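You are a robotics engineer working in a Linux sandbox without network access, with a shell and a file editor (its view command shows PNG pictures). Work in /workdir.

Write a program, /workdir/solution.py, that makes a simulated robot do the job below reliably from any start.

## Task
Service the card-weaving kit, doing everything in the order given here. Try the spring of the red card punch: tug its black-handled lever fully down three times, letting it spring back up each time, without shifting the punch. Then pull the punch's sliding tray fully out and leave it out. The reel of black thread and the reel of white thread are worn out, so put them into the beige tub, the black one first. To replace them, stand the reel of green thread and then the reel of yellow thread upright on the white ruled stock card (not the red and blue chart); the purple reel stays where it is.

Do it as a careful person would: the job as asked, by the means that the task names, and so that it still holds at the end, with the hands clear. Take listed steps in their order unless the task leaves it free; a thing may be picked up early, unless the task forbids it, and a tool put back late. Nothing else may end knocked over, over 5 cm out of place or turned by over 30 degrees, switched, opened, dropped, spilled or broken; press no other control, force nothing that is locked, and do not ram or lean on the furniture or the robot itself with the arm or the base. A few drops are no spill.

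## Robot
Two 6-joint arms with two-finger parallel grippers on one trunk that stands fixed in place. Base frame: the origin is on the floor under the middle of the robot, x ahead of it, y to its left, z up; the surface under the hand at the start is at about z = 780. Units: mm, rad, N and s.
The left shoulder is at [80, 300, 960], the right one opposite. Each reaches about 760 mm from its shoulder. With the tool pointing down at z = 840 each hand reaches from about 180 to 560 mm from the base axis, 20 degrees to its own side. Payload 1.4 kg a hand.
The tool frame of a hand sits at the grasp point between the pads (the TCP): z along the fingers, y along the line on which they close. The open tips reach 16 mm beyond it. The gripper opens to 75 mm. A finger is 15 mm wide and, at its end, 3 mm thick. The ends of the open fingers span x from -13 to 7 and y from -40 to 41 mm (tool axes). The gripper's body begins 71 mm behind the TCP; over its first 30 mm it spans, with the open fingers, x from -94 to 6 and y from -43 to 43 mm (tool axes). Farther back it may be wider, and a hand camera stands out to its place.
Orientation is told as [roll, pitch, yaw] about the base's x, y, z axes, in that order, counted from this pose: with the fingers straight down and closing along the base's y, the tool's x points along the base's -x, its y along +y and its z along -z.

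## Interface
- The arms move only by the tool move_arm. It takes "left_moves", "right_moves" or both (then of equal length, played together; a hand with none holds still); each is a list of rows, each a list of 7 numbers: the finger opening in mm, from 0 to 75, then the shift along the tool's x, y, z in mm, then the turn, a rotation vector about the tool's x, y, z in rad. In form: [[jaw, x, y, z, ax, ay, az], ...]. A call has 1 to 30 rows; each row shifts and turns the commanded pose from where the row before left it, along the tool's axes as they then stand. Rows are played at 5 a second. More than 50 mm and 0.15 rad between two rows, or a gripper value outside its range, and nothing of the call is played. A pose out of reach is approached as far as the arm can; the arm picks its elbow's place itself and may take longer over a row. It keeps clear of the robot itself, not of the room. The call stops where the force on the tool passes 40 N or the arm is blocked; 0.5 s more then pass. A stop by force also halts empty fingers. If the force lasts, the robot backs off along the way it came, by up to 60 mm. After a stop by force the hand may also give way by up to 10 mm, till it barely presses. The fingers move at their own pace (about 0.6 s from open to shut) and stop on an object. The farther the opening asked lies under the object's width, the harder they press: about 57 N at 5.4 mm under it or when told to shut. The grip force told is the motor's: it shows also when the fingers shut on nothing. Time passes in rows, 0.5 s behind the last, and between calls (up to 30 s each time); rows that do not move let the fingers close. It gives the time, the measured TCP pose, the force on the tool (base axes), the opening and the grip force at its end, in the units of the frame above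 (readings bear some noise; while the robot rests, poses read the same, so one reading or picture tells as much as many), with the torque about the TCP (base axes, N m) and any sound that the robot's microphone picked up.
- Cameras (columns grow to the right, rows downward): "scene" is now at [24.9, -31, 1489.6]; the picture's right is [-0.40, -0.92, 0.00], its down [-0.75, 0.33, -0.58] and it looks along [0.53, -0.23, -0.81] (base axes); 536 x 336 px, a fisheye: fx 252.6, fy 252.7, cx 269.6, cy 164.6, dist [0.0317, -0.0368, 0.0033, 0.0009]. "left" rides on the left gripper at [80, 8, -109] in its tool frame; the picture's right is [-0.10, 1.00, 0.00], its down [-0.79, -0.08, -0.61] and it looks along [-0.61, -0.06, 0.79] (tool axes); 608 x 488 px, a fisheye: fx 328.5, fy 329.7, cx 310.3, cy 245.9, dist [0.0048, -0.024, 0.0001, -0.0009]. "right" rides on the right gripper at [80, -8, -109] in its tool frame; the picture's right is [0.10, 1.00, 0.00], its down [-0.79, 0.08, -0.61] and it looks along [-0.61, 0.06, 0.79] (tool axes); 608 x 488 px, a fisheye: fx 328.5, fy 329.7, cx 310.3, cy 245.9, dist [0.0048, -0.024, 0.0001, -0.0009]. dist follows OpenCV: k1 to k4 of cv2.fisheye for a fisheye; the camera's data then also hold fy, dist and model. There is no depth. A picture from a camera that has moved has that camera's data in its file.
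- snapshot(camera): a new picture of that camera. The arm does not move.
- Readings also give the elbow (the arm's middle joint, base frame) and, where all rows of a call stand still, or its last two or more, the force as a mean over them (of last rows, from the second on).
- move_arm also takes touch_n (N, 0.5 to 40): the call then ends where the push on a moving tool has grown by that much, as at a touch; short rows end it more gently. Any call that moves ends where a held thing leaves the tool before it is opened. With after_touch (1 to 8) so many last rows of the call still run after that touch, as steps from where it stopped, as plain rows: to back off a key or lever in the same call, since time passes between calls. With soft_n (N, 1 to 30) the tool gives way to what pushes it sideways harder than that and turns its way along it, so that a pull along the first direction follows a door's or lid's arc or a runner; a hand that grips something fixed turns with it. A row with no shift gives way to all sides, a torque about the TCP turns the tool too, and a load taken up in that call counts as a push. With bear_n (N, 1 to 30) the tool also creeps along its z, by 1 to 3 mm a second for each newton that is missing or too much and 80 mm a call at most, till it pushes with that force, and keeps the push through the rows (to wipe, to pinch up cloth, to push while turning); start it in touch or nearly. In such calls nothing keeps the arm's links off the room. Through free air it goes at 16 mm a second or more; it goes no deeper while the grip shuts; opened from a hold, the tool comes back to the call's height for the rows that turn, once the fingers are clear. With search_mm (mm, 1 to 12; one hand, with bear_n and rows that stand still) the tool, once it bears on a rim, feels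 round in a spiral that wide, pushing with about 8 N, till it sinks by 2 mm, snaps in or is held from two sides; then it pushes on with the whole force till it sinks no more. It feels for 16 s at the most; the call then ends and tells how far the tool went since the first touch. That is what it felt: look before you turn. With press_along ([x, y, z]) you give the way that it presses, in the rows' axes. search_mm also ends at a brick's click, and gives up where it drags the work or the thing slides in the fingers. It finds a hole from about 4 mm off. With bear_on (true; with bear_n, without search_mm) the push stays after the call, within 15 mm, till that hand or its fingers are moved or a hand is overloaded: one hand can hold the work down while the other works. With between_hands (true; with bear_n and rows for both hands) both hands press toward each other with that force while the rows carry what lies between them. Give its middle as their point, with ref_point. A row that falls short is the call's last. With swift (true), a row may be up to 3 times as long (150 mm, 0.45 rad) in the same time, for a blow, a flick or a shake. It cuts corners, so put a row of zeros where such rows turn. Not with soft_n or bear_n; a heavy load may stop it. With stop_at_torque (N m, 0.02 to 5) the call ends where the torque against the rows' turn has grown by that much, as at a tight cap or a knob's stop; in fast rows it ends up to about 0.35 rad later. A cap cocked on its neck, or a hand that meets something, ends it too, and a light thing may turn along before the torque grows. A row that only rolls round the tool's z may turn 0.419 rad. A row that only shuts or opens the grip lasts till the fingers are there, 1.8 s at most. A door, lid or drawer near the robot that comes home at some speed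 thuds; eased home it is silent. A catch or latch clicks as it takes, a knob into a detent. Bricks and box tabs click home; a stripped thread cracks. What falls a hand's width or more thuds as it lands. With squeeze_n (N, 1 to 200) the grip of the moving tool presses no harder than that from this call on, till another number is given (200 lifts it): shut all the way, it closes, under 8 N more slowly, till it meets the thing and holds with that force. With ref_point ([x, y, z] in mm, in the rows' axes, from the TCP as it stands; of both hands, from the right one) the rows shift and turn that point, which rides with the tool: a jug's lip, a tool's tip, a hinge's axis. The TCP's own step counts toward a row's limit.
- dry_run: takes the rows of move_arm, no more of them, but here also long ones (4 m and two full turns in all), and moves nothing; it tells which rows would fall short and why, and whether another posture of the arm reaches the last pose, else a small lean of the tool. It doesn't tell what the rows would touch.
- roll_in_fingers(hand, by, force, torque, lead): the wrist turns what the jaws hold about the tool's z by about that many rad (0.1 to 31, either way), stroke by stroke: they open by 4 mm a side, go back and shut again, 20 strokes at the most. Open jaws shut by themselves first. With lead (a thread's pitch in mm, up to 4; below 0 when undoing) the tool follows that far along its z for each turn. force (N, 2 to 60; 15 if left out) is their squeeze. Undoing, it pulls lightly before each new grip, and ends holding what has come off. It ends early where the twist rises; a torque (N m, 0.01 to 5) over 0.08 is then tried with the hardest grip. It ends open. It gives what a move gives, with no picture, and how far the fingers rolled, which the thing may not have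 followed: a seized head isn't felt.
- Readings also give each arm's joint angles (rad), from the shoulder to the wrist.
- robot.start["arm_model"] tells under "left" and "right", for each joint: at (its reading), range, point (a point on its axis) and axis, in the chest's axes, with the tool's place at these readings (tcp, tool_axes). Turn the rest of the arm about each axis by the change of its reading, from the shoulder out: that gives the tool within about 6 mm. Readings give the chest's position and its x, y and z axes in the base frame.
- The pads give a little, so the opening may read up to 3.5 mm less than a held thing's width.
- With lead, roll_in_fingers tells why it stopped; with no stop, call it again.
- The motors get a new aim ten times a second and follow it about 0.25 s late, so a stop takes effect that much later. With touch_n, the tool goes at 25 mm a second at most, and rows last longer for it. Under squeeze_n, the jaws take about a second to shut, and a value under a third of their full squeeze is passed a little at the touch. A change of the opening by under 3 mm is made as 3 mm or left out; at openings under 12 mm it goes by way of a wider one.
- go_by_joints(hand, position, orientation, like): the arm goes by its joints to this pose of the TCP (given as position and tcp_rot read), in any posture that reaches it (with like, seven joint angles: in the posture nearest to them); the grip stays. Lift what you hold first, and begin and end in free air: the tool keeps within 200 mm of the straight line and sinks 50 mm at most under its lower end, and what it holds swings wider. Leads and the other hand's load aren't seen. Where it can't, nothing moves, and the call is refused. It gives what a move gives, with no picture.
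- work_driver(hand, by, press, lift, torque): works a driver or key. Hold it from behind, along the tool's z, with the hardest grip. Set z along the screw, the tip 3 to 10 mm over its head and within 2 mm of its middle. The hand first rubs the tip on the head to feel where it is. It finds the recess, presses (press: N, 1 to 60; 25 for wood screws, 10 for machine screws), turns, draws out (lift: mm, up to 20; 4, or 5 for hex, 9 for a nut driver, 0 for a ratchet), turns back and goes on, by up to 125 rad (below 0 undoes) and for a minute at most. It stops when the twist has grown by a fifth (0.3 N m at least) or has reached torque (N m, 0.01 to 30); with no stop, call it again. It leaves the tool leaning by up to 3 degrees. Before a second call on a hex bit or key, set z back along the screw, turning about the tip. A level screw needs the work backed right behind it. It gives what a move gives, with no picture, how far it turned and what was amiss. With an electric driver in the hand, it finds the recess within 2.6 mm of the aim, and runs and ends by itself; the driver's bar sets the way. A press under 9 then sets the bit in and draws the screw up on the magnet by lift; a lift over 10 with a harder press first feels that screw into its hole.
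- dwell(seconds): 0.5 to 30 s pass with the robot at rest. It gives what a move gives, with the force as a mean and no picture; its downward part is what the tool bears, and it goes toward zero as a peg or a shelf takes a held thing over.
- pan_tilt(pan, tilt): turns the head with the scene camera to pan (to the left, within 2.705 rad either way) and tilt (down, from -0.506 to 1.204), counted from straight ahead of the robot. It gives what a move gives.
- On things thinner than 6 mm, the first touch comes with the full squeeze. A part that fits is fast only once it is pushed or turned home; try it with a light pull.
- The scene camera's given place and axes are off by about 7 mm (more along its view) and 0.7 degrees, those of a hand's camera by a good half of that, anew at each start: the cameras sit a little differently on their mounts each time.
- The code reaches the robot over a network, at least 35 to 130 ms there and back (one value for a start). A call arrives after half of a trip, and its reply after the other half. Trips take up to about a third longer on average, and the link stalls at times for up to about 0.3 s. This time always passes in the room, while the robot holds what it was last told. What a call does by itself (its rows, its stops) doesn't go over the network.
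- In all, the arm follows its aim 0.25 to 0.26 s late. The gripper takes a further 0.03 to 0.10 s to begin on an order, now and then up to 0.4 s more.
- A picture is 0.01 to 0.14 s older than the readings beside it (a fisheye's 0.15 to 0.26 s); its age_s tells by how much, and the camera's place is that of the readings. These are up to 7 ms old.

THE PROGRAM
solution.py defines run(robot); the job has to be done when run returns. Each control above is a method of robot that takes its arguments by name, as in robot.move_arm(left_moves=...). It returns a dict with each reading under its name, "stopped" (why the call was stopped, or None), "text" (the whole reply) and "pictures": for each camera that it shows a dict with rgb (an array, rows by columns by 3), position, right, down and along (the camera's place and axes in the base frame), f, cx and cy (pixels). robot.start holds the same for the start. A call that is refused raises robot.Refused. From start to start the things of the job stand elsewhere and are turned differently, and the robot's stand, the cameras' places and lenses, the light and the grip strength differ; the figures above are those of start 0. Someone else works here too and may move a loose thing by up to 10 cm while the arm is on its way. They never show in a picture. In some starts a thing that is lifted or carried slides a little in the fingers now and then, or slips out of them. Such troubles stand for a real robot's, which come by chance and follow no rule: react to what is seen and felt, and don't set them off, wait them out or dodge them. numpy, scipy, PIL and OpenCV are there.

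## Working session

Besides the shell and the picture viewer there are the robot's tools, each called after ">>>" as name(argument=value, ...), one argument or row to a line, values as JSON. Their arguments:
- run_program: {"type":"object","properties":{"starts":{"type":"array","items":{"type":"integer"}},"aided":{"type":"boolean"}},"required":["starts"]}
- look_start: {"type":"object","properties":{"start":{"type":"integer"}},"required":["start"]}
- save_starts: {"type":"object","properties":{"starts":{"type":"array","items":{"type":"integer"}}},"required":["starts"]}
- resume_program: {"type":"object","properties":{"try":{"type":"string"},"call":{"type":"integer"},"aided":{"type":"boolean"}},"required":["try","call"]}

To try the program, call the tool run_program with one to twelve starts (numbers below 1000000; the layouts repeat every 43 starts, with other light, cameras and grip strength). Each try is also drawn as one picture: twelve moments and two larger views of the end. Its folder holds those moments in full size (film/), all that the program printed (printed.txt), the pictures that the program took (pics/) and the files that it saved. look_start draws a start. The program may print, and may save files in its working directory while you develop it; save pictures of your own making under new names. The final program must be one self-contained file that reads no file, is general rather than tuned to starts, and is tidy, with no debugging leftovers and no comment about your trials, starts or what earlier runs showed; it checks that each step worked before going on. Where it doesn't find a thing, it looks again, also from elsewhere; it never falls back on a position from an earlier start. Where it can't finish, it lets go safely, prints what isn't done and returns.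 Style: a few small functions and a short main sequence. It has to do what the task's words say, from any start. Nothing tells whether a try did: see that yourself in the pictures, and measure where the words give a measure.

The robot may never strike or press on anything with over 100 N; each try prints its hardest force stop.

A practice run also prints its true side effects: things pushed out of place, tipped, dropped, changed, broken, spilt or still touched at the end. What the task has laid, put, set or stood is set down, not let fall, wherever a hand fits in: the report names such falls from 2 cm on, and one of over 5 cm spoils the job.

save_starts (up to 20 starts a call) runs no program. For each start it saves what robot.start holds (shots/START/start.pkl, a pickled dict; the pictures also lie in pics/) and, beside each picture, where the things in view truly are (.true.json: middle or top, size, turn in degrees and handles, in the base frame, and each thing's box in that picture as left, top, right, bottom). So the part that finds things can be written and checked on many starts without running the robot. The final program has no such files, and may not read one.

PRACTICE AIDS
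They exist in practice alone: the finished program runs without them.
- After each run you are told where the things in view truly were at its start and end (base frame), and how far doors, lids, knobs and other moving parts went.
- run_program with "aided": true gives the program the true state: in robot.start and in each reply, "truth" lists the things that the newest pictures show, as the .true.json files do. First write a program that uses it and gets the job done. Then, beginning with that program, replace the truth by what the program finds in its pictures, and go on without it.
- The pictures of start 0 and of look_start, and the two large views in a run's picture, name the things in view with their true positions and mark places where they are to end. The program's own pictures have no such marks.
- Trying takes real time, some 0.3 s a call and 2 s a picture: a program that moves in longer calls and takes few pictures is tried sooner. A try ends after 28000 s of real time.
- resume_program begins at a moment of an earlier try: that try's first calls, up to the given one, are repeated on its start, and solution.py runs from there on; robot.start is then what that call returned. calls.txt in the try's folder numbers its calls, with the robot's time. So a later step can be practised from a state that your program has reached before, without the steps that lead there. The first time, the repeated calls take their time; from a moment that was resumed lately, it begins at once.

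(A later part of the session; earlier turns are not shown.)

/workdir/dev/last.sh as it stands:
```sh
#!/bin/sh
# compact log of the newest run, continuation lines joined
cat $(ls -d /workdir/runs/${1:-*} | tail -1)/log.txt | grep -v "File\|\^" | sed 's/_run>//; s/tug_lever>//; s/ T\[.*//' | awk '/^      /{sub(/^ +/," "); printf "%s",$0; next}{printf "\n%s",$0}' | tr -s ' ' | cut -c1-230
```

>>> run_program(
  starts=[24,19,4,20],
  aided=true,
)

```text
start 24: the program ran to its end; ended at 305 s after 189 calls; force stops 0; side effects: none; picture: runs/033_start24/film.png
truly, at the start (base frame, mm): card punch lever middle [767.0, 60.0, 932.0], turned to -0.0 degrees (shut 0.0, open 36.0); card punch tray middle [759.0, 60.0, 801.0], slid to 0.0 (shut 0.0, open 120.0); thread spool middle [690.0, -154.0, 805.0], turned -90.0 degrees; waste tub middle [700.0, -418.0, 828.0], turned -2.0 degrees; thread spool middle [690.0, -186.0, 805.0], turned -90.0 degrees; thread spool middle [501.0, 82.0, 801.0], turned 134.0 degrees; pasteboard stock card middle [543.0, -139.0, 780.0], turned 140.0 degrees; thread spool middle [516.0, -355.0, 801.0], turned -166.0 degrees; ink pad middle [570.0, 450.0, 788.0], turned -90.0 degrees; thread spool middle [580.0, -470.0, 801.0], turned -90.0 degrees; sponge middle [700.0, 300.0, 796.0]; bead dish middle [690.0, -170.0, 796.0], turned -90.0 degrees; rubber stamp middle [730.0, 470.0, 819.0], turned -90.0 degrees; threading chart middle [833.0, -280.0, 780.0], its own corners [[777.0, -190.0, 780.0], [771.0, -365.0, 780.0], [889.0, -370.0, 780.0], [895.0, -194.0, 780.0]], 100% lying open
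truly, at the end (base frame, mm): card punch lever middle [760.0, 61.0, 932.0], turned to -0.0 degrees (shut 0.0, open 36.0); card punch tray middle [752.0, 61.0, 801.0], slid to 0.0 (shut 0.0, open 120.0); thread spool middle [690.0, -154.0, 805.0], turned -90.0 degrees; waste tub middle [700.0, -418.0, 828.0], turned -2.0 degrees; thread spool middle [690.0, -186.0, 805.0], turned -90.0 degrees; thread spool middle [501.0, 82.0, 801.0], turned 134.0 degrees; pasteboard stock card middle [543.0, -139.0, 780.0], turned 140.0 degrees; thread spool middle [516.0, -355.0, 801.0], turned -166.0 degrees; ink pad middle [570.0, 450.0, 788.0], turned -90.0 degrees; thread spool middle [580.0, -470.0, 801.0], turned -90.0 degrees
truly, parts that move: card punch lever turns from 0 (shut) to 36 (open) degrees: -0 at the start, -0 to 28.6 on the way, -0 at the end; card punch tray slides from 0 (shut) to 120 (open) mm: 0 at the start, 0 to 0 on the way, 0 at the end; bead box lid turns from 0 (shut) to 170 (open) degrees: -0 at the start, -0 to -0 on the way, -0 at the end; card punch ram slides from 0 (shut) to 10 (open) mm: -0 at the start, -0 to 7.8 on the way, -0 at the end
the left arm stopped: stopped in row 4 (left hand): the arm was blocked; the commanded pose is now the measured one
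the left arm stopped: stopped in row 4 (left hand): the arm was blocked; the commanded pose is now the measured one
the left arm stopped: stopped in row 4 (left hand): the arm was blocked; the commanded pose is now the measured one
the left arm stopped: stopped in row 4 (left hand): the arm was blocked; the commanded pose is now the measured one
the left arm stopped: stopped in row 4 (left hand): the arm was blocked; the commanded pose is now the measured one
Stopped: the left arm stopped: stopped in row 4 (left hand): the arm was blocked; the commanded pose is now the measured one. Not done: the first tug at the lever, the second tug, the third tug, seeing the lever spring back, pulling the tray out.
calls 189 pictures 23 cpu 25

start 19: the program ran to its end; ended at 268 s after 162 calls; force stops 0; side effects: none; picture: runs/033_start19/film.png
truly, at the start (base frame, mm): card punch lever middle [567.0, 260.0, 932.0], turned to -0.0 degrees (shut 0.0, open 36.0); card punch tray middle [559.0, 260.0, 801.0], slid to 0.0 (shut 0.0, open 120.0); thread spool middle [490.0, 46.0, 805.0], turned -90.0 degrees; waste tub middle [518.0, -270.0, 828.0], turned -146.0 degrees; thread spool middle [490.0, 14.0, 805.0], turned -90.0 degrees; thread spool middle [300.0, 142.0, 801.0], turned 57.0 degrees; pasteboard stock card middle [345.0, 58.0, 780.0], turned 166.0 degrees; thread spool middle [381.0, -97.0, 801.0], turned -25.0 degrees; thread spool middle [380.0, -270.0, 801.0], turned -90.0 degrees; card punch middle [530.0, 260.0, 827.0], turned -90.0 degrees; card punch ram middle [629.0, 260.0, 839.0], slid to -0.0 (shut 0.0, open 10.0); sponge middle [500.0, 500.0, 796.0]; bead box lid middle [671.0, -277.0, 805.0], turned to -0.0 degrees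 (shut 0.0, open 170.0); red bead box middle [671.0, -280.0, 792.0], turned -91.0 degrees; bead dish middle [490.0, 30.0, 796.0], turned -90.0 degrees; threading chart middle [633.0, -80.0, 780.0], its own corners [[577.0, 10.0, 780.0], [571.0, -165.0, 780.0], [689.0, -170.0, 780.0], [695.0, 6.0, 780.0]], 100% lying open
truly, at the end (base frame, mm): card punch lever middle [567.0, 260.0, 932.0], turned to -0.0 degrees (shut 0.0, open 36.0); card punch tray middle [439.0, 260.0, 801.0], slid to 119.9 (shut 0.0, open 120.0); thread spool middle [490.0, 46.0, 805.0], turned -90.0 degrees; waste tub middle [518.0, -270.0, 828.0], turned -146.0 degrees; thread spool middle [490.0, 14.0, 805.0], turned -90.0 degrees; thread spool middle [300.0, 142.0, 801.0], turned 57.0 degrees; pasteboard stock card middle [345.0, 58.0, 780.0], turned 166.0 degrees; thread spool middle [381.0, -97.0, 801.0], turned -25.0 degrees; thread spool middle [380.0, -270.0, 801.0], turned -90.0 degrees; blue card blank middle [460.0, 260.0, 800.0], turned -90.0 degrees; sponge middle [500.0, 500.0, 796.0]; ink pad middle [370.0, 650.0, 788.0], turned -90.0 degrees; card punch middle [530.0, 260.0, 827.0], turned -90.0 degrees; card punch ram middle [629.0, 260.0, 839.0], slid to -0.0 (shut 0.0, open 10.0); rubber stamp middle [530.0, 670.0, 819.0], turned -90.0 degrees; brass bead bangle middle [575.0, -680.0, 783.0], turned -90.0 degrees
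truly, parts that move: card punch lever turns from 0 (shut) to 36 (open) degrees: -0 at the start, -0 to 29.4 on the way, -0 at the end; card punch tray slides from 0 (shut) to 120 (open) mm: 0 at the start, 0 to 120 on the way, 119.9 at the end; card punch ram slides from 0 (shut) to 10 (open) mm: -0 at the start, -0 to 8 on the way, -0 at the end; bead box lid turns from 0 (shut) to 170 (open) degrees: -0 at the start, -0 to -0 on the way, -0 at the end
calls 162 pictures 25 cpu 30

start 4: the program ran to its end; ended at 494 s after 296 calls; force stops 0; side effects: none; picture: runs/033_start4/film.png
truly, at the start (base frame, mm): card punch lever middle [585.0, -500.0, 932.0], turned to -0.0 degrees (shut 0.0, open 36.0); card punch tray middle [579.0, -494.0, 801.0], slid to 0.0 (shut 0.0, open 120.0); thread spool middle [379.0, -597.0, 805.0], turned -135.0 degrees; waste tub middle [204.0, -813.0, 828.0], turned -147.0 degrees; thread spool middle [356.0, -619.0, 805.0], turned -135.0 degrees; thread spool middle [330.0, -453.0, 801.0], turned -13.0 degrees; pasteboard stock card middle [269.0, -540.0, 780.0], turned 63.0 degrees; thread spool middle [109.0, -642.0, 801.0], turned 150.0 degrees; thread spool middle [78.0, -742.0, 801.0], turned -135.0 degrees; bead dish middle [368.0, -608.0, 796.0], turned -135.0 degrees; threading chart middle [391.0, -787.0, 780.0], its own corners [[415.0, -683.0, 780.0], [287.0, -803.0, 780.0], [367.0, -890.0, 780.0], [496.0, -770.0, 780.0]], 100% lying open; bead box lid middle [278.0, -953.0, 805.0], turned to -0.0 degrees (shut 0.0, open 170.0); red bead box middle [276.0, -955.0, 792.0], turned -136.0 degrees; lace bobbin bag middle [528.0, -716.0, 789.0], turned -135.0 degrees; weaving card middle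 [438.0, -904.0, 789.0], turned -128.0 degrees; weaving card middle [439.0, -903.0, 788.0], turned -128.0 degrees
truly, at the end (base frame, mm): card punch lever middle [585.0, -500.0, 932.0], turned to -0.0 degrees (shut 0.0, open 36.0); card punch tray middle [579.0, -494.0, 801.0], slid to 0.0 (shut 0.0, open 120.0); thread spool middle [379.0, -597.0, 805.0], turned -135.0 degrees; waste tub middle [204.0, -813.0, 828.0], turned -147.0 degrees; thread spool middle [356.0, -619.0, 805.0], turned -135.0 degrees; thread spool middle [330.0, -453.0, 801.0], turned -13.0 degrees; pasteboard stock card middle [269.0, -540.0, 780.0], turned 63.0 degrees; thread spool middle [109.0, -642.0, 801.0], turned 150.0 degrees; bead dish middle [368.0, -608.0, 796.0], turned -135.0 degrees; card punch middle [559.0, -474.0, 827.0], turned -135.0 degrees; blue card blank middle [594.0, -509.0, 800.0], turned -135.0 degrees; card punch ram middle [629.0, -544.0, 839.0], slid to -0.0 (shut 0.0, open 10.0); thread spool middle [78.0, -742.0, 801.0], turned -135.0 degrees; lace bobbin bag middle [528.0, -716.0, 789.0], turned -135.0 degrees; threading chart middle [391.0, -787.0, 780.0], its own corners [[415.0, -683.0, 780.0], [287.0, -803.0, 780.0], [367.0, -890.0, 780.0], [496.0, -770.0, 780.0]], 100% lying open
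truly, parts that move: card punch lever turns from 0 (shut) to 36 (open) degrees: -0 at the start, -0 to -0 on the way, -0 at the end; card punch tray slides from 0 (shut) to 120 (open) mm: 0 at the start, 0 to 0 on the way, 0 at the end; bead box lid turns from 0 (shut) to 170 (open) degrees: -0 at the start, -0 to -0 on the way, -0 at the end; card punch ram slides from 0 (shut) to 10 (open) mm: -0 at the start, -0 to -0 on the way, -0 at the end
could not get over the lever
could not get over the lever
could not get over the lever
could not get over the lever
could not get over the lever
Stopped: could not get over the lever. Not done: the first tug at the lever, the second tug, the third tug, seeing the lever spring back, pulling the tray out.
calls 296 pictures 68 cpu 86

start 20: the program ran to its end; ended at 298 s after 198 calls; force stops 0; side effects: none; picture: runs/033_start20/film.png
truly, at the start (base frame, mm): card punch lever middle [767.0, 110.0, 932.0], turned to -0.0 degrees (shut 0.0, open 36.0); card punch tray middle [759.0, 110.0, 801.0], slid to 0.0 (shut 0.0, open 120.0); thread spool middle [690.0, -104.0, 805.0], turned -90.0 degrees; waste tub middle [708.0, -412.0, 828.0], turned -95.0 degrees; thread spool middle [690.0, -136.0, 805.0], turned -90.0 degrees; thread spool middle [511.0, -3.0, 801.0], turned 26.0 degrees; pasteboard stock card middle [539.0, -92.0, 780.0], turned 36.0 degrees; thread spool middle [489.0, -292.0, 801.0], turned -91.0 degrees; thread spool middle [580.0, -420.0, 801.0], turned -90.0 degrees; ink pad middle [570.0, 500.0, 788.0], turned -90.0 degrees; sponge middle [700.0, 350.0, 796.0]; bead dish middle [690.0, -120.0, 796.0], turned -90.0 degrees; rubber stamp middle [730.0, 520.0, 819.0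], turned -90.0 degrees; card punch middle [730.0, 110.0, 827.0], turned -90.0 degrees
truly, at the end (base frame, mm): card punch lever middle [763.0, 110.0, 932.0], turned to -0.0 degrees (shut 0.0, open 36.0); card punch tray middle [755.0, 110.0, 801.0], slid to 0.1 (shut 0.0, open 120.0); thread spool middle [690.0, -104.0, 805.0], turned -90.0 degrees; waste tub middle [708.0, -412.0, 828.0], turned -95.0 degrees; thread spool middle [690.0, -136.0, 805.0], turned -90.0 degrees; thread spool middle [511.0, -3.0, 801.0], turned 26.0 degrees; pasteboard stock card middle [539.0, -92.0, 780.0], turned 36.0 degrees; thread spool middle [489.0, -292.0, 801.0], turned -91.0 degrees; thread spool middle [580.0, -420.0, 801.0], turned -90.0 degrees; ink pad middle [570.0, 500.0, 788.0], turned -90.0 degrees; sponge middle [700.0, 350.0, 796.0]
truly, parts that move: card punch lever turns from 0 (shut) to 36 (open) degrees: -0 at the start, -0 to 29.3 on the way, -0 at the end; card punch tray slides from 0 (shut) to 120 (open) mm: 0 at the start, 0 to 0.2 on the way, 0.1 at the end; bead box lid turns from 0 (shut) to 170 (open) degrees: -0 at the start, -0 to -0 on the way, -0 at the end; card punch ram slides from 0 (shut) to 10 (open) mm: -0 at the start, -0 to 8 on the way, -0 at the end
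the left arm stopped: stopped in row 4 (left hand): the arm was blocked; the commanded pose is now the measured one
the left arm stopped: stopped in row 4 (left hand): the arm was blocked; the commanded pose is now the measured one
the left arm stopped: stopped in row 4 (left hand): the arm was blocked; the commanded pose is now the measured one
the left arm stopped: stopped in row 4 (left hand): the arm was blocked; the commanded pose is now the measured one
the left arm stopped: stopped in row 4 (left hand): the arm was blocked; the commanded pose is now the measured one
Stopped: the left arm stopped: stopped in row 4 (left hand): the arm was blocked; the commanded pose is now the measured one. Not done: the first tug at the lever, the second tug, the third tug, seeing the lever spring back, pulling the tray out.
calls 198 pictures 23 cpu 25
```

```bash
cd /workdir && for s in 24 19; do dev/last.sh "*_start$s" | awk '/== state/{n++} n==1' | cut -c1-200; done
```

```text
== state 59
 plan_lever [] left [ 660.4 49.2 1010.5] y112 t0 l-60 .. [725. 48. 972.5] y110 t0 l-60 .. [687.9 48.7 895.5] y111 t0 l-79 0.3s
#60 101s approach>travel l n17 [ 658.2 50.9 1012. ] y111 t0 l-59 F[-5.9 2.9 -1.6] w75.0 g0.1 lag [ 5.8 9.7 -4.5 -11.1 8.5 5.7]
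#61 102s approach>grip l n5 [ 660.8 53.4 1013.1] y112 t-0 l-60 F[-5.5 2.5 -0.9] w66.0 g0.1 lag [ 5.8 6.7 -0.5 -6.1 7.5 1.7]
#62 104s approach>steer l n3 [ 659.5 49.4 1010.6] y112 t-0 l-59 F[-3.9 3.6 -0.6] w66.0 g0.0 lag [ 7. 9.3 -1. -12.2 13. 1.4]
#64 picture 19 left approach>refresh>look>view
 view 16 ties 4 0.6s
 best lever 0.81 [ 0. 0. -3.]
 best lever 0.76 [-0. 0. -0.]
 update lever True
#65 107s follow>steer l n5 [679.4 46.5 994.9] y111 t0 l-60 F[-5.5 1.3 0.8] w66.0 g0.1 lag [ -1.8 6. 3.4 -15.5 0.3 -3.1]
#66 109s follow>steer l n5 [701.8 47.9 985.4] y111 t-0 l-60 F[-8. 2.9 -0.7] w66.0 g0.0 lag [ -4. 13.7 -14.1 9.4 -6.6 -4.9]
#67 110s follow>steer l n5 [723.7 46.4 971.1] y110 t0 l-60 F[-15.3 4.8 -1.3] w66.0 g0.1 lag [-5.7 4.4 6.7 -1.2 -5.9 -2.2]
#68 112s grip l n5 [718.3 48.2 961.8] y109 t0 l-57 F[-5.5 0.9 2.7] w18.3 g59.1 lag [ -2.7 4.4 6.7 -47.2 9.1 -11.2]
#69 114s pull_down>haul l n5 [712.8 45.2 957.8] y110 t-0 l-58 F[ 9.7 -4. 3.7] w18.0 g58.9 lag [ 3.3 3.3 25. -9.9 6.6 -17.1] force 3.5 lack 1.6 angle 5.2 [5.8, 0.0]
#70 116s pull_down>haul l n4 [709.6 47.2 951.2] y110 t-0 l-60 F[ 9.9 -3. 3.6] w18.0 g59.1 lag [ 3.5 7.3 26. 19.8 3.4 -18.2] force 5.0 lack 0.7 angle 7.9 [8.2, 0.0]
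#71 117s pull_down>haul l n5 [705.3 46.9 943.4] y110 t-0 l-63 F[ 6.5 -1.7 4.4] w17.8 g58.8 lag [ 7.6 17.2 27. 53. 3.1 -23. ] force 6.6 lack 0.1 angle 11.0 [11.3, 0.0]
#72 119s pull_down>haul l n4 [701.2 46.9 934.2] y109 t0 l-66 F[ 4.6 -0.5 4.4] w17.8 g59.4 lag [ 8.5 23.3 35.8 59.8 0.6 -26.6] force 7.5 lack -0.2 angle 14.4 [14.3, 0.0]
#73 120s pull_down>haul l n4 [697.9 47.9 924.8] y109 t1 l-69 F[ 5.7 -0.5 4.9] w17.8 g59.4 lag [ 9.7 36.4 39.1 64.2 0.5 -31.2] force 8.2 lack -0.1 angle 17.8 [17.1, 0.0]
#74 121s pull_down>haul l n4 [695. 47.9 916.2] y109 t1 l-72 F[ 1.1 -0.7 8.2] w17.8 g59.0 lag [ 7.7 52.1 39.4 80.5 0.4 -32.4] force 9.0 lack -0.1 angle 20.9 [20.3, 0.0]
#75 123s pull_down>haul l n4 [693.6 47.9 911.2] y110 t-1 l-75 F[ 3.1 -1.3 1.2] w18.0 g59.0 STOP stopped in row 4 (left hand): the arm was blocked; the commanded pose is now the measured one
#77 127s recover>grip l n5 [702.7 47.8 956.8] y131 t-22 l-82 F[ 4.2 -2.5 2.7] w34.5 g1.8 lag [ 0.6 21. 21. 91. -9. -5. ]
#78 129s recover>withdraw>steer l n3 [701.5 45.6 959.9] y130 t-20 l-81 F[ 2.4 -0.5 1.8] w34.5 g2.2 lag [ 0.5 -10.3 -3.3 6.6 1.9 -0. ]
#79 130s recover>withdraw>steer l n4 [703.1 46.8 967.7] y124 t-14 l-80 F[ 3.5 -0.8 1.2] w34.3 g2.1 lag [ 2.3 -21.1 7.5 -21.4 1.7 2. ]
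#80 131s recover>withdraw>steer l n4 [702.5 45.6 974.9] y124 t-14 l-80 F[1.7 0.6 1.1] w34.3 g1.0 lag [ 2.1 -36.4 14.6 -41.3 1.5 3.9]
#81 133s recover>withdraw>steer l n4 [700.6 44.5 975.7] y120 t-10 l-79 F[ 1.9 -0.4 -1.7] w34.1 g0.3 lag [ -0.1 -55.2 16.4 -79.3 3.1 5.9]
#82 134s recover>withdraw>steer l n5 [699.6 44.1 989.1] y120 t-10 l-79 F[ 0. 0.7 -2.3] w34.1 g0.1 lag [ -1.9 -10.3 -4.3 -35.4 5.6 2.9]
 plan_lever [] left [ 659.9 55.7 1010.4] y112 t-6 l-58 .. [722.9 48.1 970.4] y111 t-6 l-58 .. [685.7 48.8 893.3] y111 t-5 l-79 0.3s
#83 137s approach>travel l n6 [657.7 52.7 997.6] y110 t-3 l-55 F[ 6.3 -2.2 -1.8] w34.1 g0.0 lag [ -7.8 -24.1 26.2 -43.2 -3.3 16. ]
#84 139s approach>grip l n5 [656.4 49.3 996.3] y109 t-3 l-55 F[ 0.1 -0.3 -0.5] w66.0 g0.2 lag [ -9.8 -26.1 26.2 -43.2 -5.3 16. ]
#85 140s approach>steer l n4 [ 660.4 56.4 1014.7] y113 t-7 l-57 F[ 7.1 -3.5 1.2] w66.0 g0.1 lag [ -7.1 -27.2 47.4 -67.4 0.5 11.1]
#87 picture 20 left approach>refresh>look>view
 view 17 ties 4 0.6s
 best lever 0.74 [-0. 0. 0.5]
 best lever 0.72 [-0. 0. 0.]
 update lever True
#88 144s follow>steer l n5 [ 678. 54.2 1008.3] y114 t-8 l-58 F[-6.5 2.5 -0.6] w66.0 g0.1 lag [ -6.9 2.5 25.4 -61.6 0.5 -0. ]
#89 145s follow>steer l n3 [ 681.8 53. 1001.3] y112 t-6 l-58 F[-6. 1.2 0.8] w66.0 g0.1 lag [ -6.8 7.2 22.4 -50.9 0.6 3.8]
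#90 147s follow>steer l n5 [702.6 49.5 983.3] y112 t-6 l-58 F[-12.8 5.3 -2. ] w66.0 g0.1 lag [ -8.7 8.2 11. -32.9 -1.9 2.6]
#91 148s follow>steer l n5 [723.9 49. 972.9] y111 t-6 l-58 F[-7.3 2. 0. ] w66.0 g0.0 lag [ -8. 7.5 18.7 -38.3 -5.4 -1.3]
#92 150s grip l n5 [719.1 48.6 965.4] y110 t-5 l-55 F[-8.3 1.9 0. ] w18.3 g59.1 lag [ -8. -1.5 38.7 -88.3 6.6 2.7]
#93 152s pull_down>haul l n5 [713.2 45. 962.3] y110 t-5 l-56 F[ 8.8 -2.7 2.5] w17.8 g59.5 lag [ 3.4 -1.3 38. -26.4 11.7 -11.2] force 3.5 lack 2.0 angle 4.1 [4.5, 0.0]
#94 153s pull_down>haul l n4 [711.6 48.8 957.5] y110 t-5 l-57 F[ 8.5 -0.9 1.8] w17.8 g59.2 lag [ 6.2 -2. 50. -9.1 4.3 -21.1] force 5.0 lack 1.6 angle 5.9 [6.2, 0.0]
#95 155s pull_down>haul l n4 [707.9 48.4 951.4] y110 t-5 l-59 F[ 9.9 -3.5 3.5] w17.8 g58.6 lag [ 6.9 9.9 41. 25. 3.5 -25.5] force 6.6 lack 0.9 angle 8.3 [8.4, 0.0]
#96 156s pull_down>haul l n5 [703.7 48. 943.1] y110 t-5 l-62 F[10.2 -2.6 3.9] w17.8 g59.2 lag [ 8.7 20.6 43. 50.7 0.5 -35.8] force 8.1 lack 0.2 angle 11.5 [11.0, 0.0]
#97 158s pull_down>haul l n4 [699.6 47.7 935.4] y109 t-5 l-65 F[10.9 -2.3 3.4] w17.8 g58.8 lag [ 9.9 33.8 41.4 78.6 -0.4 -41.7] force 9.2 lack 0.0 angle 14.4 [14.0, 0.0]
#98 159s pull_down>haul l n4 [695.7 48.4 925.5] y109 t-4 l-68 F[13.1 -2.6 4.5] w17.8 g58.9 lag [ 10.4 45.3 40.4 91. -2.7 -45.5] force 10.1 lack -0.3 angle 18.0 [17.1, 0.0]
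#99 161s pull_down>haul l n4 [691.7 48.5 916.7] y109 t-4 l-71 F[12.7 -3.7 4. ] w17.8 g59.4 lag [ 9.9 63.9 37.3 106.1 3.6 -44.3] force 10.7 lack -0.2 angle 21.3 [20.3, 0.0]
#100 162s pull_down>haul l n4 [687.8 49.1 907. ] y108 t-3 l-74 F[14. -3.7 6.4] w17.8 g59.0 MOVED card punch [-2. 1. 0.] lag [ 9.5 72.4 39.8 103.7 4.2 -49.4] force 11.3 lack -0.2 angle 24.8 [23.2, 0.0]
#101 164s pull_down>haul l n4 [684.2 49.7 897.9] y107 t-2 l-77 F[14. -3.5 6.3] w17.8 g59.2 lag [ 7.6 79.1 38.8 113.5 2.3 -53.7] force 11.9 lack -0.1 angle 28.0 [26.1, 0.0]
#102 165s pull_down>haul l n4 [682.7 51.4 897.1] y112 t-7 l-80 F[ 2.7 -1.1 1.6] w18.5 g59.2 STOP stopped in row 4 (left hand): the arm was blocked; the commanded pose is now the measured one MOVED car
#104 169s recover>grip l n5 [690.9 50.2 950.2] y172 t-67 l-86 F[ 5.1 -1.3 3.7] w35.0 g2.7 lag [ 1.6 30. 28. 86. -12. -3. ]
#105 171s recover>withdraw>steer l n4 [690.6 49.3 954.6] y168 t-62 l-86 F[ 3.3 -0.6 2.1] w34.8 g2.3 lag [ 5.6 -11.4 0.1 8.3 14. 1.2]
#106 172s recover>withdraw>steer l n4 [691.7 51.7 961.9] y160 t-51 l-86 F[2.6 1.2 1.7] w34.8 g2.2 lag [ 9.8 -24.2 1. 7.3 12.9 2. ]
#107 174s recover>withdraw>steer l n4 [691.2 49.5 968.5] y148 t-36 l-85 F[0.9 1.1 1.2] w34.8 g2.4 lag [ 7.9 -35.2 7.5 -24.9 0.7 -5.6]
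#108 175s recover>withdraw>steer l n4 [688.7 46.5 968.8] y131 t-18 l-85 F[-3.4 1. -1.9] w34.5 g0.8 lag [ 4.9 -49.1 4.4 -70. 6.3 -8.2]
#109 177s recover>withdraw>steer l n5 [689.6 43.9 974.7] y124 t-9 l-85 F[ 5. -2.3 -3.4] w34.5 g0.0 lag [ 1.6 -74.5 9.3 -113.8 22.4 -1.5]
 plan_lever [] left [ 660.2 55.7 1010.8] y112 t-6 l-58 .. [723.2 48.1 970.8] y111 t-6 l-58 .. [686. 48.7 893.7] y111 t-5 l-79 0.3s
#110 179s approach>travel l n7 [ 658.8 51.2 1007. ] y112 t-5 l-57 F[-1.9 0.8 -3.2] w34.5 g0.0 lag [-13.7 -9.8 13.1 -16.7 -15.8 1.4]
#111 181s approach>grip l n5 [ 657.9 49.2 1006.5] y112 t-5 l-57 F[ 0.5 -0.8 -0.8] w66.4 g0.1 lag [-11.7 -9.8 11.1 -14.7 -13.8 1.4]
#112 182s approach>steer l n3 [ 661.5 55.3 1014.4] y113 t-6 l-58 F[ 3.7 -1.8 -0.2] w66.4 g0.0 lag [-11.8 -12.5 27.2 -24.5 -14.6 0.7]
#114 picture 21 left approach>refresh>look>view
 view 18 ties 4 0.7s
 best lever 0.73 [-0. 0. -4.]
 best lever 0.67 [-0. 0. 0.]
 update lever True
#115 186s follow>steer l n5 [ 674.4 54.7 1007.2] y113 t-7 l-58 F[-6.3 3.4 -1.4] w66.4 g0.0 lag [-12. 23.1 3.8 -23. -15.1 -4.4]
#116 187s follow>steer l n4 [678.7 53.1 997.7] y113 t-7 l-58 F[-4.6 1.9 -0.5] w66.4 g0.1 lag [-12.2 27.6 3.4 -21.5 -15.6 -9.6]
#117 189s follow>steer l n5 [700.9 51.2 982.1] y112 t-6 l-58 F[-7.5 2.3 -0.6] w66.4 g0.1 lag [-10.6 26.5 3.8 -14.1 -14.8 -10. ]
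#118 190s follow>steer l n5 [720.7 48.4 968.6] y111 t-6 l-58 F[-8.2 2.7 -0.5] w66.4 g0.0 lag [-10.5 34.6 -14.8 4.2 -16. -11.1]
#119 192s grip l n5 [716.9 48.5 961.5] y109 t-5 l-56 F[ 0.5 -1.3 2.1] w18.3 g59.2 lag [-10.5 20.6 17.2 -52.8 -9. -1.1]
#120 194s pull_down>haul l n4 [711.1 45. 957.4] y109 t-4 l-57 F[ 9.7 -1.4 1.4] w17.8 g58.6 lag [ 2.2 -0.1 34. -18. 3.8 -13.3] force 3.5 lack 1.6 angle 4.5 [5.2, 0.0]
#121 195s pull_down>haul l n4 [708.6 47.6 951.7] y109 t-4 l-59 F[11.2 -1.8 0.9] w17.8 g58.6 lag [ 4.3 3. 39. 7.6 1.4 -23. ] force 5.0 lack 1.0 angle 6.8 [7.4, 0.0]
#122 197s pull_down>haul l n4 [704.6 47.9 945.2] y109 t-4 l-61 F[14.6 -4.1 0.5] w17.8 g58.5 lag [ 7.3 15. 39. 32.9 -2.3 -31.4] force 6.6 lack 0.6 angle 9.4 [10.0, 0.0]
#123 198s pull_down>haul l n4 [700.7 47.4 936.4] y109 t-3 l-64 F[10.2 -1.2 2.5] w17.8 g58.9 lag [ 8.4 20.8 51. 47.8 -2.8 -36.5] force 8.0 lack 0.1 angle 12.6 [12.8, 0.0]
#124 200s pull_down>haul l n4 [697.1 47.2 928.1] y109 t-3 l-66 F[11.1 -2. 3.4] w17.8 g59.0 lag [ 9.1 33.6 43.6 72.3 -1.5 -41.9] force 9.0 lack 0.0 angle 15.7 [15.7, 0.0]
#125 201s pull_down>haul l n5 [694. 47.8 920.6] y109 t-3 l-69 F[13.1 -2.6 3.1] w17.8 g58.7 lag [ 10.4 54.4 47.9 73.7 0.3 -43.3] force 9.8 lack 0.3 angle 18.5 [18.4, 0.0]
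#126 203s pull_down>haul l n4 [691.1 47.6 912.5] y109 t-3 l-72 F[13.5 -2.1 4. ] w17.8 g58.7 lag [ 8.9 65.9 49.4 89.3 -1.3 -50.1] force 10.9 lack 0.1 angle 21.4 [21.3, 0.0]
#127 204s pull_down>haul l n4 [688.7 47.6 903.3] y109 t-3 l-75 F[10.7 -1.2 6.3] w17.8 g59.4 lag [ 8.8 72.7 53.4 93.6 -0.7 -52.7] force 11.9 lack 0.0 angle 24.7 [24.0, 0.0]
#128 206s pull_down>haul l n4 [686.8 47.8 895. ] y108 t-2 l-77 F[ 9.1 -1.8 7.6] w17.8 g58.7 lag [ 8.2 81.2 54.4 101.2 0.4 -57. ] force 12.8 lack 0.2 angle 27.6 [26.8, 0.0]
#129 207s pull_down>haul l n4 [687.5 47.8 895.4] y112 t-6 l-81 F[ 4. -2.1 0.8] w18.5 g58.9 STOP stopped in row 4 (left hand): the arm was blocked; the commanded pose is now the measured one
#131 211s recover>grip l n5 [695.2 48. 949.6] y-169 t-85 l-86 F[ 3.3 -1. 3. ] w34.8 g1.9 lag [ 0.6 26. 23. 110. -7. -3. ]
#132 213s recover>withdraw>steer l n3 [694.9 46.1 952.9] y-178 t-77 l-86 F[ 2.3 -0.5 1.4] w35.0 g3.0 lag [ 0.4 -11.8 2.5 0.3 -1.1 -0. ]
#133 214s recover>withdraw>steer l n4 [695.8 46. 959.5] y158 t-51 l-86 F[2.9 1.2 1.1] w34.8 g1.5 lag [ 0.2 -18.5 10.8 -38.3 -4.4 -0. ]
#134 216s recover>withdraw>steer l n4 [696. 45.5 968.3] y168 t-62 l-87 F[ 1. -0.5 1.5] w34.8 g1.6 lag [ -0.1 -35.4 19.4 -54. -5.7 2. ]
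#135 217s recover>withdraw>steer l n4 [695.8 45.6 972.3] y153 t-47 l-86 F[ 2. -0.1 0.4] w34.5 g0.8 lag [ -0.6 -54.6 25.6 -84. -7.2 2. ]
#136 218s recover>withdraw>steer l n5 [694.5 44.8 974.3] y134 t-28 l-85 F[ 2.3 -0.7 -2.2] w34.3 g0.1 lag [ -0. -18.7 0.3 -52.6 5.4 3. ]
 plan_lever [] left [ 657.5 49.2 1007.8] y112 t0 l-58 .. [720.8 48.1 967.6] y110 t0 l-58 .. [683.7 48.8 890.6] y111 t0 l-79 0.3s
#137 221s approach>travel l n7 [655.3 46.5 992.2] y109 t3 l-54 F[-6.5 4.7 -2.3] w34.3 g0.0 lag [ -1.9 -40. 60.1 -84. 10.2 14.7]
#138 223s approach>grip l n5 [656.1 48.1 992.8] y109 t3 l-54 F[-2.2 1.7 -1.2] w66.4 g0.1 lag [ -2.9 -40. 62.1 -86. 7.2 12.7]
#139 224s approach>steer l n4 [658.3 48.5 998. ] y111 t1 l-56 F[ 3.2 -0.9 -1.3] w66.4 g0.0 lag [ -2.9 -21. 15.1 -16. 0.2 2.7]
#140 226s approach>steer l n3 [ 658.1 49. 1006.5] y112 t-0 l-58 F[ 5.3 -1.9 0.6] w66.4 g0.1 lag [ -3.5 -25. 17.2 -16.1 -1.6 -3.6]
#142 picture 22 left approach>refresh>look>view
 view 19 ties 5 0.6s
 best lever 0.82 [-0. 0. 0.]
 best lever 0.82 [-0. 0. 0.]
 update lever True
#143 229s follow>steer l n4 [ 674.8 46.9 1009.8] y112 t-1 l-59 F[-12.5 4.1 -3.2] w66.4 g0.2 lag [-9. 8.7 -1.5 -6.7 -4.3 -7.9]
#144 230s follow>steer l n4 [679.3 49.5 997.5] y111 t0 l-58 F[-12.5 5.1 -2. ] w66.4 g0.0 lag [-8.4 10.4 3.7 -8.3 -6.9 -7.2]
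#145 232s follow>steer l n5 [700.8 48.1 979.4] y111 t-0 l-58 F[-10.4 3.7 -1.4] w66.4 g0.0 lag [ -9.9 5.4 3.6 -0.6 -13.2 -11.9]
#146 233s follow>steer l n4 [720.2 49. 970. ] y110 t0 l-57 F[-3.9 1.8 0.5] w66.4 g0.0 lag [-7.6 9.8 6.7 -9.6 -7.3 -8.5]
#147 235s grip l n5 [716.1 49. 963.4] y108 t1 l-56 F[-8.6 2.2 -0.5] w18.3 g58.8 lag [ -7.6 4.8 16.7 -46.6 1.7 -4.5]
#148 237s pull_down>haul l n4 [711. 46.3 960.1] y108 t1 l-57 F[ 5.6 -0.8 4.1] w18.0 g59.5 lag [ 3.8 -0.2 32. -17.8 6.7 -14.1] force 3.5 lack 2.0 angle 3.8 [4.4, 0.0]
#149 238s pull_down>haul l n4 [708.4 48.9 953.2] y109 t1 l-58 F[ 5.6 -1.1 2.8] w17.8 g59.1 lag [ 3.8 0.5 36. 4.1 2.4 -20.3] force 5.0 lack 1.0 angle 6.4 [6.4, 0.0]
#150 240s pull_down>haul l n4 [704.5 48.8 947.4] y109 t1 l-60 F[ 6.2 -0.5 4.1] w17.8 g59.5 lag [ 6.7 14.4 34. 33.5 0.2 -25. ] force 6.6 lack 0.8 angle 8.7 [8.8, 0.0]
#151 241s pull_down>haul l n5 [700.4 48.7 938.7] y109 t1 l-63 F[6. 0.1 5. ] w17.8 g58.9 lag [ 8.7 22.4 38. 63.2 -2.7 -32.4] force 8.1 lack -0.0 angle 12.0 [11.9, 0.0]
#152 243s pull_down>haul l n4 [696.7 48.8 930.8] y109 t2 l-65 F[ 4.8 -0.2 5.6] w17.8 g59.1 lag [ 10. 32.4 49.7 62. -1. -35.1] force 9.0 lack 0.2 angle 14.9 [14.6, 0.0]
#153 244s pull_down>haul l n4 [693.5 48.5 922.4] y109 t2 l-68 F[4.1 1.1 6.7] w17.8 g58.7 lag [ 9.6 47.3 48.1 84.5 -1.2 -39.8] force 10.1 lack 0.0 angle 18.0 [17.6, 0.0]
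#154 246s pull_down>haul l n4 [692.2 49.4 917.9] y110 t0 l-72 F[ 1.3 -0.2 1. ] w17.8 g59.3 STOP stopped in row 4 (left hand): the arm was blocked; the commanded pose is now the measured one
#156 250s recover>grip l n5 [701.8 48.4 955.7] y122 t-12 l-78 F[ 4.6 -1.2 2.2] w34.3 g2.7 lag [-0.4 12. 21. 85. -9. -4. ]
#157 252s recover>withdraw>steer l n4 [702.1 48.4 959.9] y121 t-9 l-77 F[2.7 0.5 0.1] w34.1 g1.6 lag [ 6.1 -7.2 -2.8 2. 14.8 0.6]
#158 253s recover>withdraw>steer l n4 [703.5 49.7 969. ] y119 t-4 l-77 F[1.4 1.1 0.5] w34.1 g1.7 lag [ 9. -17.7 11.3 -26.2 1.2 -2.8]
#159 254s recover>withdraw>steer l n4 [701.4 46.8 973.3] y118 t-1 l-77 F[ 1.6 1.4 -0.6] w34.1 g1.2 lag [ 11.1 -30.2 9. -38.7 2. -1.3]
#160 256s recover>withdraw>steer l n4 [698.1 41.1 976.2] y115 t5 l-75 F[-1.3 1.8 -1.1] w34.1 g0.3 lag [ 5.1 -44.4 10.5 -85.3 5.8 -1.3]
#161 257s recover>withdraw>steer l n5 [698.6 38.4 986.8] y115 t6 l-75 F[ 2.8 -0.9 -1.5] w34.1 g0.6 lag [ -7.8 -15.3 -1.9 -32.2 17.5 3.4]
 plan_lever [] left [ 657.5 49.2 1007.8] y112 t0 l-58 .. [720.8 48.1 967.6] y110 t0 l-58 .. [683.7 48.8 890.6] y111 t0 l-79 0.3s
#162 260s approach>travel l n6 [653.7 41.3 996.8] y110 t2 l-56 F[ 3.5 -1.7 -2.2] w33.9 g0.0 lag [-15.8 -21. 19.9 -31.7 0.8 5.9]
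#163 261s approach>grip l n5 [652.9 39.6 996.7] y110 t2 l-56 F[ 0.7 -0.8 -2.2] w66.0 g0.0 lag [-13.8 -21. 19.9 -31.7 0.8 7.9]
#164 263s approach>steer l n4 [ 657.5 46.9 1009.8] y112 t-0 l-58 F[ 6.6 -2.6 0. ] w66.0 g0.0 lag [-16. -25.1 35.8 -44.3 4.6 8.8]
#166 picture 23 left approach>refresh>look>view
 view 20 ties 5 0.6s
 best lever 0.80 [-0. 0. -0.5]
 best lever 0.79 [-0. 0. 0.]
 update lever True
#167 266s follow>steer l n5 [ 675.3 51.2 1004.1] y112 t-1 l-58 F[-7.3 1.5 -1.3] w66.0 g0.1 lag [-15.2 5. 17.3 -44.7 2. 0.6]
#168 268s follow>steer l n3 [678.8 49.1 997.7] y112 t-1 l-58 F[-10.6 3.1 -1.3] w66.0 g0.1 lag [-14.4 10.1 14.9 -38. 2.5 -2.7]
#169 269s follow>steer l n5 [700.9 47.2 982.3] y110 t-0 l-58 F[-8.5 3.1 -1.4] w66.0 g0.1 lag [-15.8 5.2 24. -33.5 0.3 -0.4]
#170 271s follow>steer l n5 [720.9 48.5 967.6] y110 t0 l-58 F[-5.5 1.1 -1.2] w66.0 g0.2 lag [-16.3 2.5 30.7 -36.9 -4.6 1.1]
#171 273s grip l n5 [716.6 48.1 960.9] y109 t1 l-56 F[-4.2 2.5 1.8] w18.3 g58.6 lag [-16.3 2.5 28.7 -64.9 6.4 1.1]
#172 274s pull_down>haul l n5 [710.5 44.4 957.5] y109 t1 l-57 F[13.1 -2.8 3.1] w17.8 g58.7 lag [ 2. 5. 22. -10.4 7.2 -10.6] force 3.5 lack 1.7 angle 4.4 [5.2, 0.0]
#173 276s pull_down>haul l n4 [707.7 47.6 949.7] y109 t1 l-59 F[ 8.4 -2.3 2.3] w17.8 g58.9 lag [ 4.2 2.9 31. 9.2 0.2 -19.1] force 5.0 lack 0.8 angle 7.4 [7.5, 0.0]
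#174 278s pull_down>haul l n5 [704.3 47. 944.3] y109 t1 l-61 F[ 8.1 -0.7 2.4] w17.8 g59.0 lag [ 6.2 13.4 41. 33.5 -0.9 -26.2] force 6.6 lack 0.8 angle 9.5 [10.0, 0.0]
#175 279s pull_down>haul l n5 [700.5 47.3 936.8] y109 t2 l-64 F[9. 0.1 4.2] w17.8 g59.2 lag [ 10.1 24.1 49.7 50.3 -0.9 -31.2] force 8.1 lack 0.3 angle 12.4 [12.8, 0.0]
#176 281s pull_down>haul l n4 [696.7 47.3 927.6] y109 t2 l-66 F[ 8.9 -0.8 3.9] w17.8 g59.2 lag [ 10.1 33.3 48.9 65.9 -0.2 -37. ] force 9.3 lack 0.0 angle 15.8 [15.5, 0.0]
#177 282s pull_down>haul l n5 [693.8 48.4 918.8] y109 t2 l-69 F[ 9.4 -0.9 5.6] w17.8 g58.6 lag [ 11.3 51.6 41.9 93.3 -1. -35.8] force 10.1 lack -0.1 angle 18.9 [18.7, 0.0]
#178 284s pull_down>haul l n4 [690.4 47. 910.8] y108 t2 l-72 F[11.3 -1.1 6.3] w17.8 g59.3 lag [ 7. 65. 45. 99.9 0.6 -38.1] force 10.9 lack -0.1 angle 21.9 [21.8, 0.0]
#179 285s pull_down>haul l n4 [687.7 48.6 900.2] y108 t3 l-75 F[13.9 -3.2 6.2] w17.8 g59.4 lag [ 10.7 69.8 43. 109.9 1. -39. ] force 11.7 lack -0.4 angle 25.6 [24.9, 0.0]
#180 287s pull_down>haul l n4 [685.5 48.6 892.3] y107 t4 l-78 F[14.4 -3. 7.6] w17.8 g59.0 lag [ 7.4 77.7 47. 108. 3.8 -42.8] force 12.1 lack 0.1 angle 28.5 [27.8, 0.0]
#181 288s pull_down>haul l n4 [686.5 49.6 893.2] y109 t1 l-82 F[ 3.1 -0.6 1.1] w18.3 g59.5 STOP stopped in row 4 (left hand): the arm was blocked; the commanded pose is now the measured one
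#183 292s recover>grip l n5 [693.8 47.1 952.4] y-159 t-91 l-87 F[ 4.9 -1.1 4.6] w34.8 g2.5 lag [ 0.6 38. 28. 89. -9. -3. ]
#184 294s recover>withdraw>steer l n3 [693.6 46.4 953.5] y-163 t-87 l-87 F[2.7 0.6 2.4] w34.8 g1.9 lag [ 0.3 -18.4 -0.3 14.7 -0.2 -0. ]
#185 295s recover>withdraw>steer l n4 [694.5 46. 960.5] y168 t-58 l-87 F[ 0.9 -0.5 1.8] w34.8 g2.2 lag [ -0.1 -31.5 4.6 -7.2 -0.6 2. ]
#186 296s recover>withdraw>steer l n4 [694.8 45.5 970.2] y168 t-58 l-87 F[0.1 0.5 0.8] w34.5 g1.7 lag [ -0.7 -45.3 11. -31.7 0.7 -0. ]
#187 298s recover>withdraw>steer l n4 [694.5 46. 972.1] y148 t-38 l-87 F[ 0. 0.2 -0.3] w34.5 g0.8 lag [ -1.5 -64.1 12.3 -66.2 -0.1 -0. ]
#188 300s recover>withdraw>steer l n5 [694.2 44.8 974.7] y131 t-21 l-86 F[-0.2 0.7 -3.2] w34.3 g0.0 lag [ -2.6 -87.9 12.8 -114.9 5.9 5. ]
#189 304s clear_hands>park>travel l n21 [289. 405.6 998.7] y-0 t7 l-1 F[2.8 1.4 2.6] w34.3 g0.0 lag [ 1.9 14.9 21.6 -9.6 9. 4.3]
== state 59
 plan_lever [] left [ 471.5 254.5 1020.7] y-83 t-10 l50 .. [527.7 267.8 972.9] y-86 t-10 l50 .. [490.5 267.6 895.6] y-85 t-10 l79 0.4s
#60 102s approach>travel l n17 [ 472.7 254.7 1018.7] y-83 t-10 l49 F[ 4.4 -2.1 0.8] w74.9 g0.2 lag [ 5.2 -11.2 11.5 -12.2 3.9 -4.8]
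#61 104s approach>grip l n5 [ 473.5 255.6 1018.9] y-83 t-10 l49 F[ 2.9 -1.6 0.5] w66.0 g0.2 lag [ 3.2 -11.2 9.5 -5.2 3.9 -4.8]
#62 105s approach>steer l n3 [ 471.9 256.3 1020.6] y-83 t-10 l50 F[ 3.1 -1. 0.2] w66.0 g0.0 lag [ 8.9 -10.5 8.9 -4.3 7.9 -4.5]
#64 picture 19 left approach>refresh>look>view
 view 16 ties 6 0.6s
 fit card v1 n1 [348.1 61.3 780. ] yaw167 up1.00 s0.64 moved [-1.6 -1.1 0. ] 0.0s
 fit card v1 n5388 [348.2 61.3 780. ] yaw167 up1.00 s0.64 moved [-1.5 -1.1 0. ] 0.0s
 fit shaded green v1 n1 [304.9 146.1 801.5] yaw0 up1.00 s0.71 0.1s
 best lever 0.76 [ 0. 0. -3.]
 best lever 0.70 [0. 0. 0.]
 update lever True
#65 109s follow>steer l n5 [ 487.1 256.2 1011.3] y-84 t-10 l51 F[-1.1 -0.5 1.8] w66.0 g0.1 lag [ -1.8 5. 14.5 -12.6 -4.7 -5.6]
#66 110s follow>steer l n3 [ 488.8 259.5 1002.1] y-85 t-10 l50 F[-0.2 -0.6 0.9] w66.0 g0.0 lag [-0.5 6.5 6. 2. -5.2 -0.7]
#67 111s follow>steer l n5 [503.7 263.8 980.3] y-85 t-10 l49 F[-4.4 0.3 -0.6] w66.0 g0.0 lag [-1.7 3.3 -3.4 -5.8 -4.1 -7.9]
#68 113s follow>steer l n3 [507.2 263.5 985.1] y-85 t-10 l49 F[-3.4 0.6 -1.2] w66.0 g0.0 lag [ -0.9 -0.9 -0.9 -10.6 -3. -5.1]
#69 114s follow>steer l n4 [527.6 267.2 975.4] y-85 t-9 l51 F[-5.4 1.4 -0.6] w66.0 g0.1 lag [-0.1 6.3 -0.9 2.1 -0.6 -2.9]
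#70 116s follow>steer l n3 [527.1 267.7 972.3] y-86 t-10 l50 F[-0.6 0. 1.4] w66.0 g0.0 lag [ 0.7 6.6 1. 7.7 -0.3 -0.8]
#71 118s grip l n5 [527.5 267.6 972. ] y-86 t-10 l50 F[-3.3 1.1 0.5] w17.8 g57.2 lag [ 0.7 4.6 3. 5.7 -0.3 3.2]
#72 119s pull_down>haul l n4 [522. 266.2 965.9] y-86 t-10 l53 F[ 4.4 -1.2 2.2] w17.8 g57.0 lag [ 3.6 -3.8 22.9 9. 4.6 11.7] force 3.5 lack 0.4 angle 2.0 [2.8, 0.0]
#73 120s pull_down>haul l n4 [517.5 268.5 959.1] y-86 t-10 l55 F[ 4.6 -1.8 3.2] w17.8 g57.8 lag [ 1.9 -1.5 34.3 5.2 3.2 16.9] force 4.8 lack 0.7 angle 4.8 [5.2, 0.0]
#74 122s pull_down>haul l n4 [512.9 268.3 951.8] y-86 t-10 l58 F[ 4.1 -1.4 3.2] w17.8 g57.0 lag [ 2. 12.3 28.6 31.9 4.6 26.9] force 6.3 lack 0.1 angle 7.7 [8.1, 0.0]
#75 123s pull_down>haul l n4 [508.3 268.5 943.4] y-86 t-10 l61 F[-0.1 0.9 8.1] w17.8 g57.2 lag [ 2.8 24.4 27.6 41.5 5.2 32.6] force 7.3 lack -0.3 angle 11.0 [11.2, 0.0]
#76 125s pull_down>haul l n4 [504. 269.3 934.8] y-85 t-10 l64 F[1.4 0. 6.9] w17.8 g57.2 lag [ 3.3 29.1 29. 42.9 3.5 34.2] force 7.9 lack -0.3 angle 14.2 [14.2, 0.0]
#77 126s pull_down>haul l n4 [500.3 269.1 926.2] y-86 t-10 l67 F[-0.2 0.1 8.6] w17.8 g57.0 lag [ 0.6 30.7 31.9 43. 1.5 36.6] force 8.4 lack -0.2 angle 17.4 [17.1, 0.0]
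#78 128s pull_down>haul l n4 [497.1 269.3 917.8] y-85 t-10 l70 F[ 0.3 -0.7 8.9] w17.8 g56.7 lag [ 1.8 31.9 29.5 55.9 2.4 40.2] force 9.1 lack -0.3 angle 20.5 [20.2, 0.0]
#79 129s pull_down>haul l n4 [494.1 270. 908.3] y-85 t-10 l74 F[ 1.1 -0.2 9.9] w17.8 g56.9 lag [ 2.8 30. 26.2 65.2 5.4 43.6] force 9.6 lack -0.8 angle 23.9 [23.4, 0.0]
#80 130s pull_down>haul l n4 [491.6 269.2 899.8] y-85 t-9 l77 F[ 1.2 -1. 9.5] w17.8 g57.3 lag [-0.6 38.3 25.9 49.5 5.7 41.6] force 9.7 lack -0.1 angle 26.9 [26.2, 0.0]
#81 132s pull_down>haul l n4 [489.8 268.1 891.3] y-84 t-8 l80 F[ 2.4 -1. 10.7] w17.8 g56.8 lag [-1.9 38. 24.1 58.6 5.1 46.1] force 10.4 lack -0.2 angle 29.9 [29.1, 0.0]
#82 133s pull_down>haul l n4 [490.1 268.1 889.1] y-85 t-10 l84 F[-0.6 1.4 15.1] w18.7 g57.7 lag [ 1.7 56.8 17.4 66.9 4.8 60.7] force 11.1 lack 2.9 angle 30.6 [29.4, 0.0]
#83 137s pull_down l n17 [511.4 269.7 948.1] y-86 t-11 l63 F[-0.1 0.7 -0.1] w18.2 g57.4 lag [ -1.4 -5. 4. 25. -14. 9. ]
#84 139s grip l n5 [513.1 267.1 949.8] y-85 t-10 l63 F[ 1.7 -1. -0.6] w74.9 g0.1 lag [ 0.6 -5. 13. 19. -9. 5. ]
#85 142s steer l n8 [455.6 255.9 971.6] y-84 t-10 l61 F[ 1.8 1.5 -1.5] w74.9 g0.0 lag [ 6.5 -14.2 9.1 7.6 8.8 8.6]
```

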